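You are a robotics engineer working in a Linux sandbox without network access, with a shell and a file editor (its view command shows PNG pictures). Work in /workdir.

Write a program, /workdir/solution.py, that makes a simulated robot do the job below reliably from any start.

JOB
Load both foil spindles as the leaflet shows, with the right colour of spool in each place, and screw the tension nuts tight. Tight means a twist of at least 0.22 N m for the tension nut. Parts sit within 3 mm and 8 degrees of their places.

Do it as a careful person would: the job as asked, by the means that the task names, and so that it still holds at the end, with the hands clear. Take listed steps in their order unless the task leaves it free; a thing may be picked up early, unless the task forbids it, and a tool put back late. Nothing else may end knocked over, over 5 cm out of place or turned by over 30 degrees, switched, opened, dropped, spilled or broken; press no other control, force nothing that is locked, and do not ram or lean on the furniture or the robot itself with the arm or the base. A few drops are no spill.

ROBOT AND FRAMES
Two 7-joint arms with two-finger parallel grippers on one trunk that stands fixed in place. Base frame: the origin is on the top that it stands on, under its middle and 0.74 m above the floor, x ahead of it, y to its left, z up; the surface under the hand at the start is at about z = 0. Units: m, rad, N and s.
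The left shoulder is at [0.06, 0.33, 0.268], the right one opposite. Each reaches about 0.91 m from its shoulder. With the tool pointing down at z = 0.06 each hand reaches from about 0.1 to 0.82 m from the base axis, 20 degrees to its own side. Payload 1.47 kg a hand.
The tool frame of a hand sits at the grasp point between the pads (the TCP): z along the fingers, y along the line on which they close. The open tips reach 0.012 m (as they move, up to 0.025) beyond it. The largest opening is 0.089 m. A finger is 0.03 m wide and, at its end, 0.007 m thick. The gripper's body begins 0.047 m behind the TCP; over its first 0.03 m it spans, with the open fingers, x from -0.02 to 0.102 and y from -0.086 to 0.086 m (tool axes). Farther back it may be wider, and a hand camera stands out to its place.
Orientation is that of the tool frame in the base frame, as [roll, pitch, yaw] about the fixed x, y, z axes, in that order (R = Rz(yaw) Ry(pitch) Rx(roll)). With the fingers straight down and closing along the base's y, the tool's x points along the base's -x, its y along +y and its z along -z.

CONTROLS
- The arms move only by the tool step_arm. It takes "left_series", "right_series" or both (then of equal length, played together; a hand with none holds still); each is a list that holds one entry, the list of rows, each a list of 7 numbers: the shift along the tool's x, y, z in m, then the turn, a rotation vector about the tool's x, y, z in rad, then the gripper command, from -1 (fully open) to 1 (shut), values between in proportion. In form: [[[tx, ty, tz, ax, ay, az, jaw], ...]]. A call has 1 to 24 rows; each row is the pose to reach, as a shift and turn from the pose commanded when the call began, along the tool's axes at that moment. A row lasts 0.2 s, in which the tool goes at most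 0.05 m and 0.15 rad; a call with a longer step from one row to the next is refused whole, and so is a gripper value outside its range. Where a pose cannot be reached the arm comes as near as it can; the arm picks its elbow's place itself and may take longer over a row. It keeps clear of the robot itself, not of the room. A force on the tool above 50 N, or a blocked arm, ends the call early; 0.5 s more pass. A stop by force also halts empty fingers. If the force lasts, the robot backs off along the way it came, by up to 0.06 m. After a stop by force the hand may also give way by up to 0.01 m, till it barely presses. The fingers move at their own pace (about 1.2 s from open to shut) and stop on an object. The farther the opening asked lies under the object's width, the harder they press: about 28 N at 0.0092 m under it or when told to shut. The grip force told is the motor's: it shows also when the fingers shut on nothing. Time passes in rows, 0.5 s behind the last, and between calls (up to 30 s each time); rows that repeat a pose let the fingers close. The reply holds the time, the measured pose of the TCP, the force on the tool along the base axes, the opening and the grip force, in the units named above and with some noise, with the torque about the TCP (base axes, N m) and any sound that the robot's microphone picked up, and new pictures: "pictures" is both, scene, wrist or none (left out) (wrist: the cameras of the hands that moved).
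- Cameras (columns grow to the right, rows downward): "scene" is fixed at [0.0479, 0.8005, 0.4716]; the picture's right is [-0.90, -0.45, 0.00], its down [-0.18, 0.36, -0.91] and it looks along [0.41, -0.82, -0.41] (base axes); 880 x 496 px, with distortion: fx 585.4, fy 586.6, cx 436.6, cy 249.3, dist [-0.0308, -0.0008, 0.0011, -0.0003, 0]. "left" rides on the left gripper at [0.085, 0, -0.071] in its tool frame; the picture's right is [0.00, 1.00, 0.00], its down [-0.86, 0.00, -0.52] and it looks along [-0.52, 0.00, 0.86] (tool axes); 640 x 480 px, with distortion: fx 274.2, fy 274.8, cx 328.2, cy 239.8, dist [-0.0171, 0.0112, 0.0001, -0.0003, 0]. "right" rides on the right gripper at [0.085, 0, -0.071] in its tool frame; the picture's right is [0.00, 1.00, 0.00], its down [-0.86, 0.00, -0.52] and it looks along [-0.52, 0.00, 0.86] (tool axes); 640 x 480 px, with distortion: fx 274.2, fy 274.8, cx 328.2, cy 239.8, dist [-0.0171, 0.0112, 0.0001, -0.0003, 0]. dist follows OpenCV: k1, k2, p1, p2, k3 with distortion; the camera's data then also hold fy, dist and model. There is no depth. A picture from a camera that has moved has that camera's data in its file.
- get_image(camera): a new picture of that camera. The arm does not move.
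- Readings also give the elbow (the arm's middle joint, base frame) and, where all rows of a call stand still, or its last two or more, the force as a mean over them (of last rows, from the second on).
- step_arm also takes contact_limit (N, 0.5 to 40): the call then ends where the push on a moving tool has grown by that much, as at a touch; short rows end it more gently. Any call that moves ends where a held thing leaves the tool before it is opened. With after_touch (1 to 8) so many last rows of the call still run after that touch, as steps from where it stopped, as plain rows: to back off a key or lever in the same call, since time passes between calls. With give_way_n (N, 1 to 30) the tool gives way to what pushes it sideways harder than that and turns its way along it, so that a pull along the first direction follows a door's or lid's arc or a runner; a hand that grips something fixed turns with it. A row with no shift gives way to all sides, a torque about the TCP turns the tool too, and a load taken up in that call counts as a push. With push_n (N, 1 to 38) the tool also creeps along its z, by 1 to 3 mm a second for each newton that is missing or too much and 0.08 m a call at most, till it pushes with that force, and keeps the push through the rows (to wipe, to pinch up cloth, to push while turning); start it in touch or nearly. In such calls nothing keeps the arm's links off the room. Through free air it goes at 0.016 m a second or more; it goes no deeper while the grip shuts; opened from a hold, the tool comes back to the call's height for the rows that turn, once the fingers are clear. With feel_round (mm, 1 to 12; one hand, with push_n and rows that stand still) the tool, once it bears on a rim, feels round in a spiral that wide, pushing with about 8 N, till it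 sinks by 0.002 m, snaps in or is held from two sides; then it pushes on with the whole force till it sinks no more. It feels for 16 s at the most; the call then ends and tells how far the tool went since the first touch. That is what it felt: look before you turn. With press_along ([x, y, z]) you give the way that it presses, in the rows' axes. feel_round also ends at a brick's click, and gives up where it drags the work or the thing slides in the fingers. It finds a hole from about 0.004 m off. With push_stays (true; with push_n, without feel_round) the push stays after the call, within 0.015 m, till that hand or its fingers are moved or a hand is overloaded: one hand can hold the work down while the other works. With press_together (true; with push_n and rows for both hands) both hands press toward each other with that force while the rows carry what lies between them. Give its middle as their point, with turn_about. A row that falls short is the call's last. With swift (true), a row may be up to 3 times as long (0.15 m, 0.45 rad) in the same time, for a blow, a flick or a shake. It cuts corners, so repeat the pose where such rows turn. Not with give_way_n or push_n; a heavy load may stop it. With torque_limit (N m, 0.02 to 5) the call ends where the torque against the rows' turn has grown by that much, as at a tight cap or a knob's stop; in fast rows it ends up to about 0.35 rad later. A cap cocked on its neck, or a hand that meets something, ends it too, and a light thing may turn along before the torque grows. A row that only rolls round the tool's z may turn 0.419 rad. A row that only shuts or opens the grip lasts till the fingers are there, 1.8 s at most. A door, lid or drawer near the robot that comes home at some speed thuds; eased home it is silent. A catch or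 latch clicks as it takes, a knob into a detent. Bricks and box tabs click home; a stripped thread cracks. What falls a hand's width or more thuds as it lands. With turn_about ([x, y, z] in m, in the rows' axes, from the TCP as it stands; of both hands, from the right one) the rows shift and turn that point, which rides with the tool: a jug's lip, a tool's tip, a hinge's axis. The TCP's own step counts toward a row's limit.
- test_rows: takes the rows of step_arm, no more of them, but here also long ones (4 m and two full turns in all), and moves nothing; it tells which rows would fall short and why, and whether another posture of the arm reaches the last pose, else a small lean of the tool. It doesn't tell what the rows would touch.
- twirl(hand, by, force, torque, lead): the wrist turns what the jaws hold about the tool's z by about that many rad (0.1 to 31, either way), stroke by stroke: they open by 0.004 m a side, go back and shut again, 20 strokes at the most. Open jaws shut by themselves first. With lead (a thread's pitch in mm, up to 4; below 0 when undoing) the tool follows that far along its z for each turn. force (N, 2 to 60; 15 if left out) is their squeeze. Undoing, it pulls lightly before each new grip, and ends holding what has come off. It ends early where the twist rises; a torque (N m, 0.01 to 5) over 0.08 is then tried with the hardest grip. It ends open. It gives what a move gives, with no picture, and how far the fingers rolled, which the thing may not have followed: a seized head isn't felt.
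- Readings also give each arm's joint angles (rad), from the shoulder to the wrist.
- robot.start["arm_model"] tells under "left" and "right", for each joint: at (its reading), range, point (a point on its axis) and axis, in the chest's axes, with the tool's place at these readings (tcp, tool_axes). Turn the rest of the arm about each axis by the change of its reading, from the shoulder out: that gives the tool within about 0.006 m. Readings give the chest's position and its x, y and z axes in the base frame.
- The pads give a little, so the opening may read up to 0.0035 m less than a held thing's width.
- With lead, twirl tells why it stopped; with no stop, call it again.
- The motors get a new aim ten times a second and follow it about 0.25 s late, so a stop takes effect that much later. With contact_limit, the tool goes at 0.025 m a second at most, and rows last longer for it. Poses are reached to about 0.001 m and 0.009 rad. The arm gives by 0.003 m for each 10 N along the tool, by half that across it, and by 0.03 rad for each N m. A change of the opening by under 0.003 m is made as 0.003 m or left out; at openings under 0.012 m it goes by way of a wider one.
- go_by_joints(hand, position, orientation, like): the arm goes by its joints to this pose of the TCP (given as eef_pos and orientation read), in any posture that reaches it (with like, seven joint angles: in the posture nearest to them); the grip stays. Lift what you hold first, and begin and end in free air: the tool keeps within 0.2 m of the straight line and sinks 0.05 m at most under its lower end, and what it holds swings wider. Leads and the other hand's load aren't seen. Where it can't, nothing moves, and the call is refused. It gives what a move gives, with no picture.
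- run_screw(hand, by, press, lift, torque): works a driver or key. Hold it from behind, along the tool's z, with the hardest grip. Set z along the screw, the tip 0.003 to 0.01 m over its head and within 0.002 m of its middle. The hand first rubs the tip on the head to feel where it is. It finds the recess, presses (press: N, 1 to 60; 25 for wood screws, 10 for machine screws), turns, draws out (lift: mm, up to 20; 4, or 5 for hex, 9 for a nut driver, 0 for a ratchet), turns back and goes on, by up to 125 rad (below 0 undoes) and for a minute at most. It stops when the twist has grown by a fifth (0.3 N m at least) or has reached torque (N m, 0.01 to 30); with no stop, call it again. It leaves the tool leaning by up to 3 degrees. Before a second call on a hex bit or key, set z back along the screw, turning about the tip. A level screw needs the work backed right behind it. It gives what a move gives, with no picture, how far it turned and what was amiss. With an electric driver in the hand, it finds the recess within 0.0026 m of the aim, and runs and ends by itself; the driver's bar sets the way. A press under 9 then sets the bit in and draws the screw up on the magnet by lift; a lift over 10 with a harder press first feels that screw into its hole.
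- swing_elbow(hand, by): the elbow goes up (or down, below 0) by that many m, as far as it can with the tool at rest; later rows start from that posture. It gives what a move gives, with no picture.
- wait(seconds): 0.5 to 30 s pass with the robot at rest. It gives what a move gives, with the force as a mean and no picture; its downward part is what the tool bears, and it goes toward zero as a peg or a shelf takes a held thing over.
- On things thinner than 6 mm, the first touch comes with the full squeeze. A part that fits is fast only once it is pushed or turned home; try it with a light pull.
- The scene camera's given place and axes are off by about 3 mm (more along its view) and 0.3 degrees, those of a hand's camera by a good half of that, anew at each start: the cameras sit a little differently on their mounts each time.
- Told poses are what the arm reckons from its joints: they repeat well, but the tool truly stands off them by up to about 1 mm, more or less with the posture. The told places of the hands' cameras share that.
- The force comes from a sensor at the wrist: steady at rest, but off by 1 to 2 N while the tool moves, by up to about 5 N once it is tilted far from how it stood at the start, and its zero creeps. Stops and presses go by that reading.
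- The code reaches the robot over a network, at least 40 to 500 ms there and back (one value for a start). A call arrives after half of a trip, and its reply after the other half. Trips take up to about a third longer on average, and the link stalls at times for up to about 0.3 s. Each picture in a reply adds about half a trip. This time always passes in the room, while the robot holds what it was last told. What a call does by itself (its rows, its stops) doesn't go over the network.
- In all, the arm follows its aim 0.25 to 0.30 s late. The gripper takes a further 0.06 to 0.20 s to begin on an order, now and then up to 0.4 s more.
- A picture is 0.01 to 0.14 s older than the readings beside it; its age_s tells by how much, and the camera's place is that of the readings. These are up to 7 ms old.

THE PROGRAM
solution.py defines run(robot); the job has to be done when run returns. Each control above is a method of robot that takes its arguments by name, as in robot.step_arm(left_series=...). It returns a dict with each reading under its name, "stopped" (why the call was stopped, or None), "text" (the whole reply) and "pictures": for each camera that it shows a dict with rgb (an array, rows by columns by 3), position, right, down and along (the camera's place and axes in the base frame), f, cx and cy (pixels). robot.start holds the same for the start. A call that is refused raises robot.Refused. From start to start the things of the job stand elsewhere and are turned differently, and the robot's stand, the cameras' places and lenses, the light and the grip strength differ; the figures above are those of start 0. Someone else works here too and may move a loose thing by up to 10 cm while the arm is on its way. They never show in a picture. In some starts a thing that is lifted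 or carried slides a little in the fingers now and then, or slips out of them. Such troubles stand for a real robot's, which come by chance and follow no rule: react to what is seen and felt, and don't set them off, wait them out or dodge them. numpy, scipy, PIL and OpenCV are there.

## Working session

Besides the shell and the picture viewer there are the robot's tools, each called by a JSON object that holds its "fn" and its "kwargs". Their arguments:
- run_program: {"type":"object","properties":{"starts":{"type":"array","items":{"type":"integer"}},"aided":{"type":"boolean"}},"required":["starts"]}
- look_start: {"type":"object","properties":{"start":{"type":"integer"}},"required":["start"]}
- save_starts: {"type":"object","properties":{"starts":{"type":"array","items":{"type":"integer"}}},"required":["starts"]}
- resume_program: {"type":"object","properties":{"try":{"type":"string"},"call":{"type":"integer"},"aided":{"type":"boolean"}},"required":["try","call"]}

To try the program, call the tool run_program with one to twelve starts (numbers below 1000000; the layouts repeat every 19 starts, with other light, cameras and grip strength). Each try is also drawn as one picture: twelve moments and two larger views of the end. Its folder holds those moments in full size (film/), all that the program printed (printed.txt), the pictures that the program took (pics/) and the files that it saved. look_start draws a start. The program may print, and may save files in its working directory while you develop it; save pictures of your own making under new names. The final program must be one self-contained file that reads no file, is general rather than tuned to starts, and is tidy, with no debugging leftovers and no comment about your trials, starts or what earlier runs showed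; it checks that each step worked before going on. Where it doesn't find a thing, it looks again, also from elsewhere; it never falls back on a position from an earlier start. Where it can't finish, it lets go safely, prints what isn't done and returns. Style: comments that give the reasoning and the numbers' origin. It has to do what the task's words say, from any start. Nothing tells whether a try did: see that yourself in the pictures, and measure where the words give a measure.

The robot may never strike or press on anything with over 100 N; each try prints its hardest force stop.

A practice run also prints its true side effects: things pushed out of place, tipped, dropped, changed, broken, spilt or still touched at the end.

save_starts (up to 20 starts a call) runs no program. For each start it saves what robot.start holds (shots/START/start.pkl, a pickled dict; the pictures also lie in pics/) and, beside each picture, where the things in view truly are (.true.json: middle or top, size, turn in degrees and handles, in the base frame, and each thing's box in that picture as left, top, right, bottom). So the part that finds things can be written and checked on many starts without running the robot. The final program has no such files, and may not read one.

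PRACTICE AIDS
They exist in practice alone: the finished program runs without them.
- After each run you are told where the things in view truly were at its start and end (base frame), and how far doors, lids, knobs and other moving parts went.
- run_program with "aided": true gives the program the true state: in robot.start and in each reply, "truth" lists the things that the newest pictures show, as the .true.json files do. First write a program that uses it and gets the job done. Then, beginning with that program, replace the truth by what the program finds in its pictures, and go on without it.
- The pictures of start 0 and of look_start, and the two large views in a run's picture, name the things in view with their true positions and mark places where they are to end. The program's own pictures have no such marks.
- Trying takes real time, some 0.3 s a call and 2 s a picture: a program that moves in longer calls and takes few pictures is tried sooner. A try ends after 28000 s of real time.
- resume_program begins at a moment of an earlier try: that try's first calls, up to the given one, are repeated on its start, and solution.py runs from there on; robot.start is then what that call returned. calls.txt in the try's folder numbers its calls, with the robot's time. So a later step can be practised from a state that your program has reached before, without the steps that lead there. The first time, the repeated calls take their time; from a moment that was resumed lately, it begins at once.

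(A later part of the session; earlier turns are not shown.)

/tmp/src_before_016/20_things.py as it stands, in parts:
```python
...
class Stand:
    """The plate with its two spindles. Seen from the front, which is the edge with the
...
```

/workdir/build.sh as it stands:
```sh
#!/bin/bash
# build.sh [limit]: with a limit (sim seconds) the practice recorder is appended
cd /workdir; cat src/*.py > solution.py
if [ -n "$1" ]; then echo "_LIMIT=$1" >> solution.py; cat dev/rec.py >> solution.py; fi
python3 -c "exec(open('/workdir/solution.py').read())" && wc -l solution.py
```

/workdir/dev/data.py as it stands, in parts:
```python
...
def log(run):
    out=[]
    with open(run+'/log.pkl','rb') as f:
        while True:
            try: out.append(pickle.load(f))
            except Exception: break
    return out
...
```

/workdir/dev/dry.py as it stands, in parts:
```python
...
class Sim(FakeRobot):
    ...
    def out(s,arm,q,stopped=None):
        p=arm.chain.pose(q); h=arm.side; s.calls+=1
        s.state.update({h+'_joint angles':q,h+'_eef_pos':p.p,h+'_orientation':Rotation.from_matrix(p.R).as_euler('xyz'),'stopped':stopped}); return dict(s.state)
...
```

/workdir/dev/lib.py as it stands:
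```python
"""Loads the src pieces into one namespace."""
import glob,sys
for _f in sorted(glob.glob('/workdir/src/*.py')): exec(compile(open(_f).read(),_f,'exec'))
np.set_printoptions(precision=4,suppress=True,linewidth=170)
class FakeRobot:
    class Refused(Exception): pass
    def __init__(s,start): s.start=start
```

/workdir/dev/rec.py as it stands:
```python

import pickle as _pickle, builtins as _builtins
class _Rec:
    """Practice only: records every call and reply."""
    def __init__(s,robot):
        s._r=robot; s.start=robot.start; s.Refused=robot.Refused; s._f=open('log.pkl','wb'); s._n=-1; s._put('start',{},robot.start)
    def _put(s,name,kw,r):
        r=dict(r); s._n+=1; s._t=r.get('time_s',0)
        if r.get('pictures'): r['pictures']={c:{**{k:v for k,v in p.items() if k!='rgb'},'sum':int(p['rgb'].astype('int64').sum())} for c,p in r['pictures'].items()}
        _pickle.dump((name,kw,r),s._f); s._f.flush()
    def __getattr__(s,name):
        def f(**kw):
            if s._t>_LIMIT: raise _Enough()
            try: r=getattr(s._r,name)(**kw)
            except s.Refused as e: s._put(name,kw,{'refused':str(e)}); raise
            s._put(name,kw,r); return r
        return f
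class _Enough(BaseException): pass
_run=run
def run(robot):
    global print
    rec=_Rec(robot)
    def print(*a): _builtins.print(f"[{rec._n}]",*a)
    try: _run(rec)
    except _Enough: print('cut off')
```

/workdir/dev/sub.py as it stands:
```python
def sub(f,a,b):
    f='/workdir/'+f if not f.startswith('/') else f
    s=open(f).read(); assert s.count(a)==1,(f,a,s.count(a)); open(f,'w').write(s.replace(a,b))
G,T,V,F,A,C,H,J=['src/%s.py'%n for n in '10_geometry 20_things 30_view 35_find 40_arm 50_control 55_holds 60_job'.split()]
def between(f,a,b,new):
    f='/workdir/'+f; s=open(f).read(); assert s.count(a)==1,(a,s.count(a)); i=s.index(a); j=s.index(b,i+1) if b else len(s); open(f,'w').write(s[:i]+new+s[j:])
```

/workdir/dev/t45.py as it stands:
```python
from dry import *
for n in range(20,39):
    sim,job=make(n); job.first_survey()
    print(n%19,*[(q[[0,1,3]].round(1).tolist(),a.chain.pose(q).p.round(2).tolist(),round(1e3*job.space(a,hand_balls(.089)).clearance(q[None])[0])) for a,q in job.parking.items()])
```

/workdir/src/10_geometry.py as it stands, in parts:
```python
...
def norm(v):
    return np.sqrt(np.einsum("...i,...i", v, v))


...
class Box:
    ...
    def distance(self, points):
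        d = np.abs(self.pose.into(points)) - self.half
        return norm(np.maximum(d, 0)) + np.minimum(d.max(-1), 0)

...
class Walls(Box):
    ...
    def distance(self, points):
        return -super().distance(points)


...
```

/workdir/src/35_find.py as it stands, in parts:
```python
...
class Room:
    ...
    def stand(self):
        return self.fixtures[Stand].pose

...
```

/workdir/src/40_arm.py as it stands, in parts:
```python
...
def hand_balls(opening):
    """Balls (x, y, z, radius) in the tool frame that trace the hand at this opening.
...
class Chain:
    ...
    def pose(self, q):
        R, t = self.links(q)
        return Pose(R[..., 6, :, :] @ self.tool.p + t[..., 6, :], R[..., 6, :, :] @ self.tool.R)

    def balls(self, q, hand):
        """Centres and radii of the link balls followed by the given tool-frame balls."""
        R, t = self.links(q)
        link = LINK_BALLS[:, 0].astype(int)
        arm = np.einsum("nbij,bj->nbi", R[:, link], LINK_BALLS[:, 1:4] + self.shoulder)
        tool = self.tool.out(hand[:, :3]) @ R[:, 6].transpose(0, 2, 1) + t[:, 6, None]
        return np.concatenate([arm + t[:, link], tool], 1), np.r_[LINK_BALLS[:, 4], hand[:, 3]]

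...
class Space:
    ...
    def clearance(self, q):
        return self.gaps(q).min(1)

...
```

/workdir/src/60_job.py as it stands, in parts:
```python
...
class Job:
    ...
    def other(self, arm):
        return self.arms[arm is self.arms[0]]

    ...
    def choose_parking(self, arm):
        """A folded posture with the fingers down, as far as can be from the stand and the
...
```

```bash
cd /workdir/dev && python3 - <<'E'
from sub import *
between(J,"    def choose_parking(","    # ---- Looking",'''    def choose_parking(self, arm):
        """A folded posture with the fingers down, as far as can be from the stand and the
        other arm. It must crowd no wall, and should leave room for a hand over each spindle."""
        q = np.array([[q1, q2, 0, q4, 0, np.pi - q2 - q4, 0] for q1, q2, q4 in product(
            np.linspace(-2, 2, 21), (0, -0.3, -0.55, -0.8), np.linspace(1.3, 2.3, 5))])
        space = self.space(arm, hand_balls(MAX_OPENING), other_at=np.zeros(7))
        (centres, radii), tools = arm.chain.balls(q, space.hand), arm.chain.pose(q).p
        aside = np.min([Rod(foot, foot + 0.5 * UP, 0).distance(centres) - radii
                        for foot in self.room.stand.out(Stand.FEET)], (0, 2))
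        away = norm(tools - self.room.stand.p) + norm(tools - self.other(arm).chain.shoulder)
        return q[np.argmax(100 * np.minimum(space.clearance(q), 0.02) + 20 * np.minimum(aside, 0.13)
                           + away - 2 * norm(tools - arm.chain.shoulder) - 9 * (tools[:, 2] < 0.25))]

''')
E
sed -i "s/clearance(q\[None\])\[0\]))/clearance(q[None])[0]),round(1e3*a.chain.agility(q[None])[0]))/" t45.py
python3 t44.py 22 36 29 23 | sed 's/np.float64//g; s/, \[[^]]*\]//g' | cut -c1-130 | grep -A1 left; python3 t45.py; (python3 dry.py 22 23 > /tmp/d1 & python3 dry.py 36 29 >/tmp/d2; wait); cat /tmp/d1 /tmp/d2 | cut -c1-200
```

```text
0 left dist 0.487 81
    52 2.3 [ 1.1  0.7  0.8  1.2  2.6 -1.4  0.5] ((3.0), True, 56, 1) ((2.0), False, 36, 5)
--
1 left dist 0.497 96
    0 0.2 [ 0.9  0.1  0.3  2.  -0.   1.1 -2.7] ((0.2), False, 2, 40) ((5.6), False, 30, 52)
--
0 left dist 0.509 62
    58 2.6 [ 1.1  0.8  0.7  1.1  2.7 -1.4  0.4] ((3.0), True, 56, 2) ((1.8), False, 36, 1)
--
1 left dist 0.543 84
    0 0.1 [ 1.1  0.3  0.1  1.8 -0.   1.1 -2.2] ((0.8), False, 30, 47) ((5.2), False, 30, 45)
--
0 left dist 0.470 73
    0 0.2 [ 1.4  0.  -0.3  2.1  0.   1.1 -2.3] ((0.6), False, 30, 62) ((5.2), False, 30, 63)
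--
1 left dist 0.516 81
    0 0.1 [ 1.3  0.2  0.   1.9 -0.   1.1 -2.1] ((0.8), False, 30, 35) ((5.0), False, 30, 36)
--
0 left dist 0.484 92
    0 0.2 [ 1.1  0.1  0.3  2.  -0.   1.1 -2.6] ((0.4), False, 11, 36) ((5.4), False, 11, 35)
--
1 left dist 0.405 95
    0 0.1 [ 0.9 -0.2  0.3  2.3  0.1  1.1 -2.3] ((0.6), False, 11, 57) ((5.4), False, 7, 46)
1 ([-0.8, -0.8, 2.3], [0.23, 0.5, 0.36], 34, 55) ([-2.0, -0.8, 1.8], [-0.0, -0.47, 0.51], 25, 54)
2 ([-2.0, -0.8, 1.6], [0.03, 0.4, 0.57], 60, 42) ([-2.0, -0.8, 2.0], [-0.02, -0.51, 0.44], 23, 59)
3 ([-0.4, -0.8, 1.8], [0.2, 0.39, 0.51], 20, 54) ([1.4, -0.8, 1.3], [0.06, -0.33, 0.6], 41, 29)
4 ([-0.6, -0.8, 1.8], [0.18, 0.41, 0.51], 27, 54) ([1.2, -0.8, 1.3], [0.06, -0.33, 0.6], 41, 29)
5 ([-2.0, -0.8, 2.3], [-0.04, 0.55, 0.36], 61, 56) ([-0.6, -0.8, 1.6], [0.13, -0.37, 0.57], 20, 42)
6 ([-2.0, -0.8, 1.6], [0.03, 0.4, 0.57], 24, 42) ([-2.0, -0.8, 2.3], [-0.04, -0.55, 0.36], 39, 55)
7 ([-0.6, -0.8, 1.8], [0.18, 0.41, 0.51], 27, 54) ([-2.0, -0.8, 2.3], [-0.04, -0.55, 0.36], 47, 55)
8 ([-0.6, -0.8, 1.6], [0.13, 0.37, 0.57], 20, 42) ([-2.0, -0.8, 2.3], [-0.04, -0.55, 0.36], 61, 56)
9 ([-2.0, -0.8, 2.3], [-0.04, 0.55, 0.36], 23, 56) ([-2.0, -0.8, 1.6], [0.03, -0.4, 0.57], 32, 42)
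10 ([-1.4, -0.8, 2.3], [0.1, 0.57, 0.36], 34, 56) ([1.0, -0.8, 1.3], [0.06, -0.33, 0.6], 41, 29)
11 ([-2.0, -0.8, 2.3], [-0.04, 0.55, 0.36], 23, 56) ([-1.8, -0.8, 1.6], [0.04, -0.41, 0.57], 22, 42)
12 ([-2.0, -0.8, 2.3], [-0.04, 0.55, 0.36], 28, 55) ([-2.0, -0.8, 1.6], [0.03, -0.4, 0.57], 32, 42)
13 ([-0.6, -0.8, 1.6], [0.13, 0.37, 0.57], 20, 42) ([-2.0, -0.8, 2.3], [-0.04, -0.55, 0.36], 61, 56)
14 ([-2.0, -0.8, 1.8], [-0.0, 0.47, 0.51], 57, 54) ([-2.0, -0.8, 1.8], [-0.0, -0.47, 0.51], 25, 54)
15 ([-0.6, -0.8, 1.6], [0.13, 0.37, 0.57], 20, 42) ([-2.0, -0.3, 1.3], [-0.06, -0.59, 0.57], 44, 38)
16 ([-2.0, -0.8, 1.6], [0.03, 0.4, 0.57], 60, 42) ([-2.0, -0.8, 2.0], [-0.02, -0.51, 0.44], 23, 59)
17 ([-0.6, -0.8, 1.8], [0.18, 0.41, 0.51], 27, 54) ([1.2, -0.8, 1.3], [0.06, -0.33, 0.6], 41, 29)
18 ([-2.0, -0.8, 2.3], [-0.04, 0.55, 0.36], 23, 56) ([-1.8, -0.8, 1.6], [0.04, -0.41, 0.57], 30, 42)
0 ([-0.6, -0.8, 1.8], [0.18, 0.41, 0.51], 27, 54) ([-2.0, -0.8, 2.3], [-0.04, -0.55, 0.36], 39, 56)
== 22 3
..... Both spindles are loaded and tight.
lrlllrllllr r-43/1.1 rrr N5.1r N2.4 | cpu 30 sim 635 calls 306
== 23 4
..... Both spindles are loaded and tight.
r r40/1.6 r r58/1.7 rr r58/1.1 rrrrrrrr N2.5r N2.1 | cpu 34 sim 569 calls 269
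== 36 17
..... Both spindles are loaded and tight.
ll r40/1.7  l40/2.0 lr l-43/0.7 r l0/1.2 rrrrrr N4.8 r-30/1.2  N2.1 | cpu 35 sim 633 calls 305
== 29 10
..... Both spindles are loaded and tight.
 r40/2.5  r-43/3.5 r r49/4.1  r-30/1.2  r-30/2.0 rrrrr r-30/0.8 r r-43/4.0 l N2.2 r-30/1.1  N2.7 | cpu 89 sim 665 calls 323
```

```bash
cd /workdir/dev && python3 - <<'E'
from sub import *
sub(J,"np.linspace(-2, 2, 21), (0,","np.linspace(-1.6, 1.6, 17), (0,")
sub('dev/rec.py','''    def print(*a): _builtins.print(f"[{rec._n}]",*a)
''','''    def print(*a):
        import sys,traceback
        e=sys.exc_info()[1]
        with open('notes.txt','a') as f:
            if e and not isinstance(e,(Trouble,_Enough)): traceback.print_exc(file=f)
            _builtins.print(f"[{rec._n}]",*a,file=f)
        if not e or isinstance(e,_Enough): _builtins.print(str(a[0])[:100])
''')
E
cd .. && ./build.sh 1500
```

```text
1921 solution.py
```

{"fn": "run_program", "kwargs": {"starts": [98,112,105,96,102,95,109,99], "aided": true}}

```text
start 98: the program ran to its end; ended at 761 s after 348 calls; force stops 0; side effects: none; picture: runs/018_start98/film.png
truly, at the start (base frame, m): spindle stand middle [0.167, -0.144, 0.085], turned 8.0 degrees; brake disc middle [0.426, -0.142, 0.005], turned -164.0 degrees; end cone middle [0.144, -0.028, 0.011], turned -146.0 degrees; wide foil spool middle [0.507, -0.286, 0.025], turned -103.0 degrees; double cone middle [0.122, 0.094, 0.017], turned -81.0 degrees; narrow foil spool middle [0.304, 0.197, 0.015], turned 174.0 degrees; end cone middle [0.212, 0.214, 0.011], turned -114.0 degrees; tension spring middle [0.478, -0.077, 0.01], turned 52.0 degrees; brake disc middle [0.335, -0.495, 0.005], turned 18.0 degrees;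 end cone middle [0.276, -0.323, 0.011], turned -10.0 degrees; narrow foil spool middle [0.376, -0.39, 0.015], turned -41.0 degrees; double cone middle [0.414, -0.271, 0.017], turned 119.0 degrees; wide foil spool middle [0.328, 0.102, 0.025], turned -176.0 degrees; tension spring middle [0.518, -0.154, 0.01], turned 169.0 degrees; tension nut middle [0.285, 0.299, 0.008], turned 40.0 degrees; tension nut middle [0.255, -0.454, 0.008], turned -98.0 degrees
truly, at the end (base frame, m): spindle stand middle [0.167, -0.144, 0.085], turned 7.0 degrees; wide foil spool middle [0.105, -0.152, 0.061], turned -118.0 degrees; narrow foil spool middle [0.106, -0.152, 0.111], turned 159.0 degrees; end cone middle [0.229, -0.136, 0.125], turned -99.0 degrees; tension spring middle [0.229, -0.135, 0.146], turned 97.0 degrees; narrow foil spool middle [0.229, -0.136, 0.051], turned 4.0 degrees; wide foil spool middle [0.229, -0.136, 0.101], turned 154.0 degrees; end cone middle [0.106, -0.151, 0.125], turned -37.0 degrees; tension spring middle [0.106, -0.151, 0.146], turned -102.0 degrees; tension nut middle [0.106, -0.152, 0.164], turned 97.0 degrees; tension nut middle [0.229, -0.136, 0.164], turned -83.0 degrees
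Both spindles are loaded and tight.

start 112: the program ran to its end; ended at 815 s after 339 calls; force stops 0; side effects: none; picture: runs/018_start112/film.png
truly, at the start (base frame, m): spindle stand middle [0.198, -0.172, 0.085], turned 0.0 degrees; brake disc middle [0.243, -0.022, 0.005], turned 104.0 degrees; end cone middle [0.214, 0.072, 0.011], turned 96.0 degrees; wide foil spool middle [0.391, -0.217, 0.025], turned -136.0 degrees; double cone middle [0.169, 0.252, 0.017], turned -166.0 degrees; narrow foil spool middle [0.374, 0.285, 0.015], turned 2.0 degrees; end cone middle [0.292, 0.275, 0.011], turned -81.0 degrees; tension spring middle [0.419, -0.002, 0.01], turned -164.0 degrees; brake disc middle [0.345, -0.042, 0.005], turned -7.0 degrees; end cone middle [0.487, -0.343, 0.011], turned -114.0 degrees; narrow foil spool middle [0.378, -0.317, 0.015], turned -60.0 degrees; double cone middle [0.339, -0.454, 0.017], turned 68.0 degrees; wide foil spool middle [0.3, 0.078, 0.025], turned -64.0 degrees; end cone middle [0.255, -0.376, 0.011], turned -67.0 degrees; tension spring middle [0.358, -0.392, 0.01], turned -109.0 degrees; tension nut middle [0.38, 0.185, 0.008], turned -13.0 degrees
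truly, at the end (base frame, m): spindle stand middle [0.198, -0.172, 0.085], turned 0.0 degrees; wide foil spool middle [0.136, -0.171, 0.061], turned 179.0 degrees; narrow foil spool middle [0.136, -0.171, 0.111], turned -88.0 degrees; end cone middle [0.261, -0.173, 0.125], turned -67.0 degrees; tension spring middle [0.137, -0.171, 0.146], turned -105.0 degrees; narrow foil spool middle [0.26, -0.173, 0.051], turned -15.0 degrees; wide foil spool middle [0.26, -0.173, 0.101], turned -64.0 degrees; end cone middle [0.136, -0.172, 0.125], turned -7.0 degrees; tension spring middle [0.261, -0.173, 0.146], turned -49.0 degrees; tension nut middle [0.136, -0.172, 0.164], turned 35.0 degrees; tension nut middle [0.26, -0.172, 0.164], turned 105.0 degrees
Both spindles are loaded and tight.

start 105: the program ran to its end; ended at 971 s after 400 calls; force stops 0; side effects: none; picture: runs/018_start105/film.png
truly, at the start (base frame, m): spindle stand middle [0.231, -0.129, 0.085], turned -138.0 degrees; brake disc middle [0.137, -0.078, 0.005], turned -1.0 degrees; end cone middle [0.17, 0.036, 0.011], turned 161.0 degrees; wide foil spool middle [0.25, -0.403, 0.025], turned -38.0 degrees; double cone middle [0.218, 0.163, 0.017], turned -76.0 degrees; narrow foil spool middle [0.393, 0.137, 0.015], turned -121.0 degrees; end cone middle [0.353, 0.206, 0.011], turned -160.0 degrees; tension spring middle [0.101, 0.134, 0.01], turned 129.0 degrees; brake disc middle [-0.026, -0.112, 0.005], turned -110.0 degrees; end cone middle [0.062, 0.084, 0.011], turned 139.0 degrees; narrow foil spool middle [0.037, -0.196, 0.015], turned 81.0 degrees; double cone middle [-0.135, -0.344, 0.017], turned -56.0 degrees; wide foil spool middle [0.323, 0.081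, 0.025], turned 67.0 degrees; tension spring middle [-0.134, -0.015, 0.01], turned -112.0 degrees; tension nut middle [0.489, 0.232, 0.008], turned 21.0 degrees; tension nut middle [-0.082, -0.288, 0.008], turned -149.0 degrees
truly, at the end (base frame, m): spindle stand middle [0.231, -0.129, 0.085], turned -138.0 degrees; brake disc middle [0.186, -0.171, 0.021], turned -62.0 degrees; end cone middle [0.277, -0.087, 0.037], turned 177.0 degrees; wide foil spool middle [0.277, -0.087, 0.061], turned -38.0 degrees; double cone middle [0.185, -0.17, 0.071], turned -76.0 degrees; narrow foil spool middle [0.277, -0.087, 0.111], turned -76.0 degrees; end cone middle [0.185, -0.171, 0.125], turned -116.0 degrees; tension spring middle [0.278, -0.087, 0.146], turned 100.0 degrees; brake disc middle [0.277, -0.087, 0.021], turned 112.0 degrees; end cone middle [0.186, -0.171, 0.037], turned 108.0 degrees; narrow foil spool middle [0.186, -0.171, 0.051], turned 111.0 degrees; double cone middle [0.277, -0.087, 0.091], turned -162.0 degrees; wide foil spool middle [0.186, -0.171, 0.101], turned 67.0 degrees; end cone middle [0.277, -0.087, 0.125], turned 179.0 degrees; tension spring middle [0.186, -0.17, 0.146], turned -171.0 degrees; tension nut middle [0.186, -0.171, 0.164], turned 68.0 degrees
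Both spindles are loaded and tight.

start 96: the program ran to its end; ended at 993 s after 414 calls; force stops 0; side effects: none; picture: runs/018_start96/film.png
truly, at the start (base frame, m): spindle stand middle [0.219, 0.065, 0.085], turned -158.0 degrees; end cone middle [-0.02, 0.211, 0.011], turned 89.0 degrees; wide foil spool middle [0.263, -0.204, 0.025], turned 15.0 degrees; double cone middle [0.319, 0.402, 0.017], turned 122.0 degrees; narrow foil spool middle [0.231, 0.343, 0.015], turned 119.0 degrees; end cone middle [0.209, 0.266, 0.011], turned -97.0 degrees; tension spring middle [0.316, 0.331, 0.01], turned 169.0 degrees; brake disc middle [0.424, -0.017, 0.005], turned 24.0 degrees; end cone middle [0.172, -0.123, 0.011], turned -82.0 degrees; narrow foil spool middle [0.361, -0.25, 0.015], turned -59.0 degrees; double cone middle [0.022, -0.12, 0.017], turned -118.0 degrees; wide foil spool middle [0.28, 0.218, 0.025], turned -172.0 degrees; end cone middle [0.039, -0.233, 0.011], turned -84.0 degrees; tension spring middle [0.253, -0.106, 0.01], turned 0.0 degrees; tension nut middle [0.199, 0.2, 0.008], turned 179.0 degrees; tension nut middle [0.184, -0.239, 0.008], turned -24.0 degrees
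truly, at the end (base frame, m): spindle stand middle [0.219, 0.065, 0.085], turned -158.0 degrees; brake disc middle [0.161, 0.041, 0.021], turned -43.0 degrees; end cone middle [0.161, 0.042, 0.037], turned -166.0 degrees; wide foil spool middle [0.277, 0.088, 0.061], turned -3.0 degrees; double cone middle [0.277, 0.088, 0.091], turned 122.0 degrees; narrow foil spool middle [0.277, 0.087, 0.111], turned 119.0 degrees; end cone middle [0.162, 0.042, 0.125], turned -108.0 degrees; tension spring middle [0.161, 0.042, 0.146], turned 154.0 degrees; brake disc middle [0.277, 0.088, 0.021], turned 59.0 degrees; end cone middle [0.276, 0.088, 0.037], turned -52.0 degrees; narrow foil spool middle [0.162, 0.042, 0.051], turned -159.0 degrees; double cone middle [0.162, 0.042, 0.071], turned -134.0 degrees; wide foil spool middle [0.162, 0.042, 0.101], turned 128.0 degrees; end cone middle [0.277, 0.088, 0.125], turned 171.0 degrees; tension spring middle [0.277, 0.088, 0.146], turned 14.0 degrees; tension nut middle [0.161, 0.042, 0.164], turned 163.0 degrees
Both spindles are loaded and tight.

start 102: the program ran to its end; ended at 713 s after 344 calls; force stops 0; side effects: none; picture: runs/018_start102/film.png
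truly, at the start (base frame, m): 
truly, at the end (base frame, m): spindle stand middle [0.526, -0.144, 0.085], turned 71.0 degrees; brake disc middle [0.546, -0.085, 0.021], turned -17.0 degrees; end cone middle [0.546, -0.085, 0.037], turned -25.0 degrees; wide foil spool middle [0.506, -0.202, 0.061], turned 83.0 degrees; double cone middle [0.506, -0.202, 0.091], turned -149.0 degrees; narrow foil spool middle [0.507, -0.202, 0.111], turned -89.0 degrees; end cone middle [0.547, -0.085, 0.125], turned -146.0 degrees; tension spring middle [0.506, -0.202, 0.146], turned 25.0 degrees; brake disc middle [0.506, -0.202, 0.021], turned -16.0 degrees; end cone middle [0.506, -0.202, 0.037], turned -53.0 degrees; narrow foil spool middle [0.546, -0.084, 0.051], turned 154.0 degrees; double cone middle [0.547, -0.085, 0.071], turned 124.0 degrees; wide foil spool middle [0.547, -0.085, 0.101], turned 59.0 degrees; end cone middle [0.506, -0.202, 0.125], turned -111.0 degrees; tension spring middle [0.547, -0.085, 0.146], turned -133.0 degrees; tension nut middle [0.546, -0.085, 0.164], turned 110.0 degrees
Both spindles are loaded and tight.

start 95: the program ran to its end; ended at 800 s after 329 calls; force stops 0; side effects: none; picture: runs/018_start95/film.png
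truly, at the start (base frame, m): 
truly, at the end (base frame, m): spindle stand middle [0.442, -0.124, 0.085], turned -81.0 degrees; brake disc middle [0.452, -0.185, 0.021], turned -164.0 degrees; end cone middle [0.433, -0.062, 0.037], turned 165.0 degrees; wide foil spool middle [0.433, -0.062, 0.061], turned -177.0 degrees; double cone middle [0.433, -0.062, 0.091], turned 131.0 degrees; narrow foil spool middle [0.433, -0.062, 0.111], turned -92.0 degrees; end cone middle [0.452, -0.185, 0.125], turned -105.0 degrees; tension spring middle [0.452, -0.185, 0.146], turned -103.0 degrees; brake disc middle [0.434, -0.063, 0.021], turned -133.0 degrees; end cone middle [0.452, -0.185, 0.037], turned -120.0 degrees; narrow foil spool middle [0.452, -0.185, 0.051], turned -1.0 degrees; double cone middle [0.452, -0.185, 0.071], turned -108.0 degrees; wide foil spool middle [0.452, -0.185, 0.101], turned 68.0 degrees; end cone middle [0.433, -0.062, 0.125], turned -105.0 degrees; tension spring middle [0.433, -0.062, 0.146], turned 155.0 degrees; tension nut middle [0.452, -0.185, 0.164], turned -130.0 degrees
Both spindles are loaded and tight.

start 109: the program ran to its end; ended at 729 s after 357 calls; force stops 0; side effects: none; picture: runs/018_start109/film.png
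truly, at the start (base frame, m): 
truly, at the end (base frame, m): spindle stand middle [0.456, 0.03, 0.085], turned 177.0 degrees; brake disc middle [0.518, 0.027, 0.021], turned -165.0 degrees; end cone middle [0.394, 0.033, 0.037], turned -121.0 degrees; wide foil spool middle [0.518, 0.027, 0.061], turned -91.0 degrees; double cone middle [0.394, 0.033, 0.071], turned 15.0 degrees; narrow foil spool middle [0.518, 0.027, 0.111], turned -52.0 degrees; end cone middle [0.395, 0.033, 0.125], turned -90.0 degrees; tension spring middle [0.518, 0.027, 0.146], turned 74.0 degrees; brake disc middle [0.394, 0.032, 0.021], turned 114.0 degrees; end cone middle [0.518, 0.027, 0.037], turned -90.0 degrees; narrow foil spool middle [0.394, 0.033, 0.051], turned 104.0 degrees; double cone middle [0.518, 0.027, 0.091], turned -90.0 degrees; wide foil spool middle [0.394, 0.032, 0.101], turned -17.0 degrees; end cone middle [0.518, 0.027, 0.125], turned -79.0 degrees; tension spring middle [0.395, 0.032, 0.146], turned 74.0 degrees; tension nut middle [0.394, 0.033, 0.164], turned -11.0 degrees
Both spindles are loaded and tight.

start 99: the program ran to its end; ended at 687 s after 304 calls; force stops 0; side effects: none; picture: runs/018_start99/film.png
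truly, at the start (base frame, m): 
truly, at the end (base frame, m): spindle stand middle [0.195, -0.092, 0.085], turned 58.0 degrees; wide foil spool middle [0.162, -0.144, 0.061], turned 172.0 degrees; narrow foil spool middle [0.162, -0.144, 0.111], turned -29.0 degrees; end cone middle [0.161, -0.144, 0.125], turned -6.0 degrees; tension spring middle [0.228, -0.039, 0.146], turned -48.0 degrees; brake disc middle [0.162, -0.144, 0.021], turned 24.0 degrees; narrow foil spool middle [0.228, -0.039, 0.051], turned 63.0 degrees; double cone middle [0.162, -0.144, 0.091], turned -59.0 degrees; wide foil spool middle [0.228, -0.039, 0.101], turned 177.0 degrees; end cone middle [0.228, -0.039, 0.125], turned -20.0 degrees; tension spring middle [0.162, -0.144, 0.146], turned 30.0 degrees; tension nut middle [0.228, -0.039, 0.164], turned -152.0 degrees; tension nut middle [0.162, -0.144, 0.164], turned 111.0 degrees
Both spindles are loaded and tight.
```

```bash
cd /workdir; cat > dev/notes.sh <<'E'
for d in /workdir/runs/$1_*; do echo "== ${d##*/}"; [ -f $d/notes.txt ] && grep -v 'Both spindles' $d/notes.txt | sed 's/putting the //; s/ on the / /; s/ spindle:/:/' | cut -c1-${2:-150} | head -${3:-30}; done
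E
bash dev/notes.sh 018; ls runs/018_start98/film | tr '\n' ' '; cd dev; python3 - <<'E'
from data import *
import collections,re
c=collections.Counter()
for run in sorted(glob.glob('/workdir/runs/018*')):
    for i,(n,k,r) in enumerate(log(run)):
        if 'refused' in r: print(run[-8:],i,r['refused'][:80]); continue
        for l in r.get('text','').split('\n'):
            if not l.startswith(('left_','right_','chest','time_s','truth','picture')): c[re.sub(r'-?[\d.]+','#',l)[:110]]+=1
for l,n in c.most_common(): print(n,l)
E
```

```text
== 018_start102
== 018_start105
[56] brake disc left: the brake disc is not to be seen in its place
[278] tension spring right: no free way for the left arm
== 018_start109
[54] brake disc right: the brake disc is not in the fingers
[253] tension nut left: the tension nut is not in the fingers
== 018_start112
== 018_start95
== 018_start96
[155] double cone right: no free way for the right arm
[163] double cone right: the way down for the double cone is not free
[231] end cone left: the end cone is no longer between the fingers
[233] end cone left: the end cone is not as it was seen before
[313] tension nut left: the tension nut is not in the fingers
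== 018_start98
== 018_start99
00_0s.png 01_28s.png 02_68s.png 03_91s.png 04_135s.png 05_174s.png 06_243s.png 07_304s.png 08_422s.png 09_523s.png 10_688s.png 11_761s.png start102 155 it found no way there; nothing moved
start105 74 it found no way there; nothing moved
_start96 51 it found no way there; nothing moved
1082 right joints allow a turn about the tool's z of: [#, #]
989 left joints allow a turn about the tool's z of: [#, #]
772 head pan, tilt: [#, #]
29 stopped in row # (left hand): the torque grew by the amount asked; the commanded pose is now the measured one
15 stopped in row # (right hand): the torque grew by the amount asked; the commanded pose is now the measured one
7 stopped in row # (right hand): the force on the tool changed by as much as was asked; the commanded pose now l
4 stopped in row # (left hand): the force on the tool changed by as much as was asked; the commanded pose now li
3 the right tool went since the first touch: [#, #, #]
3 stopped in row # (left hand): the held thing left the tool; the commanded pose is now the measured one
2 stopped in row # (right hand): it sank and bears again, or is held from two sides; the commanded pose is now t
1 the left tool went since the first touch: [#, #, #]
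```

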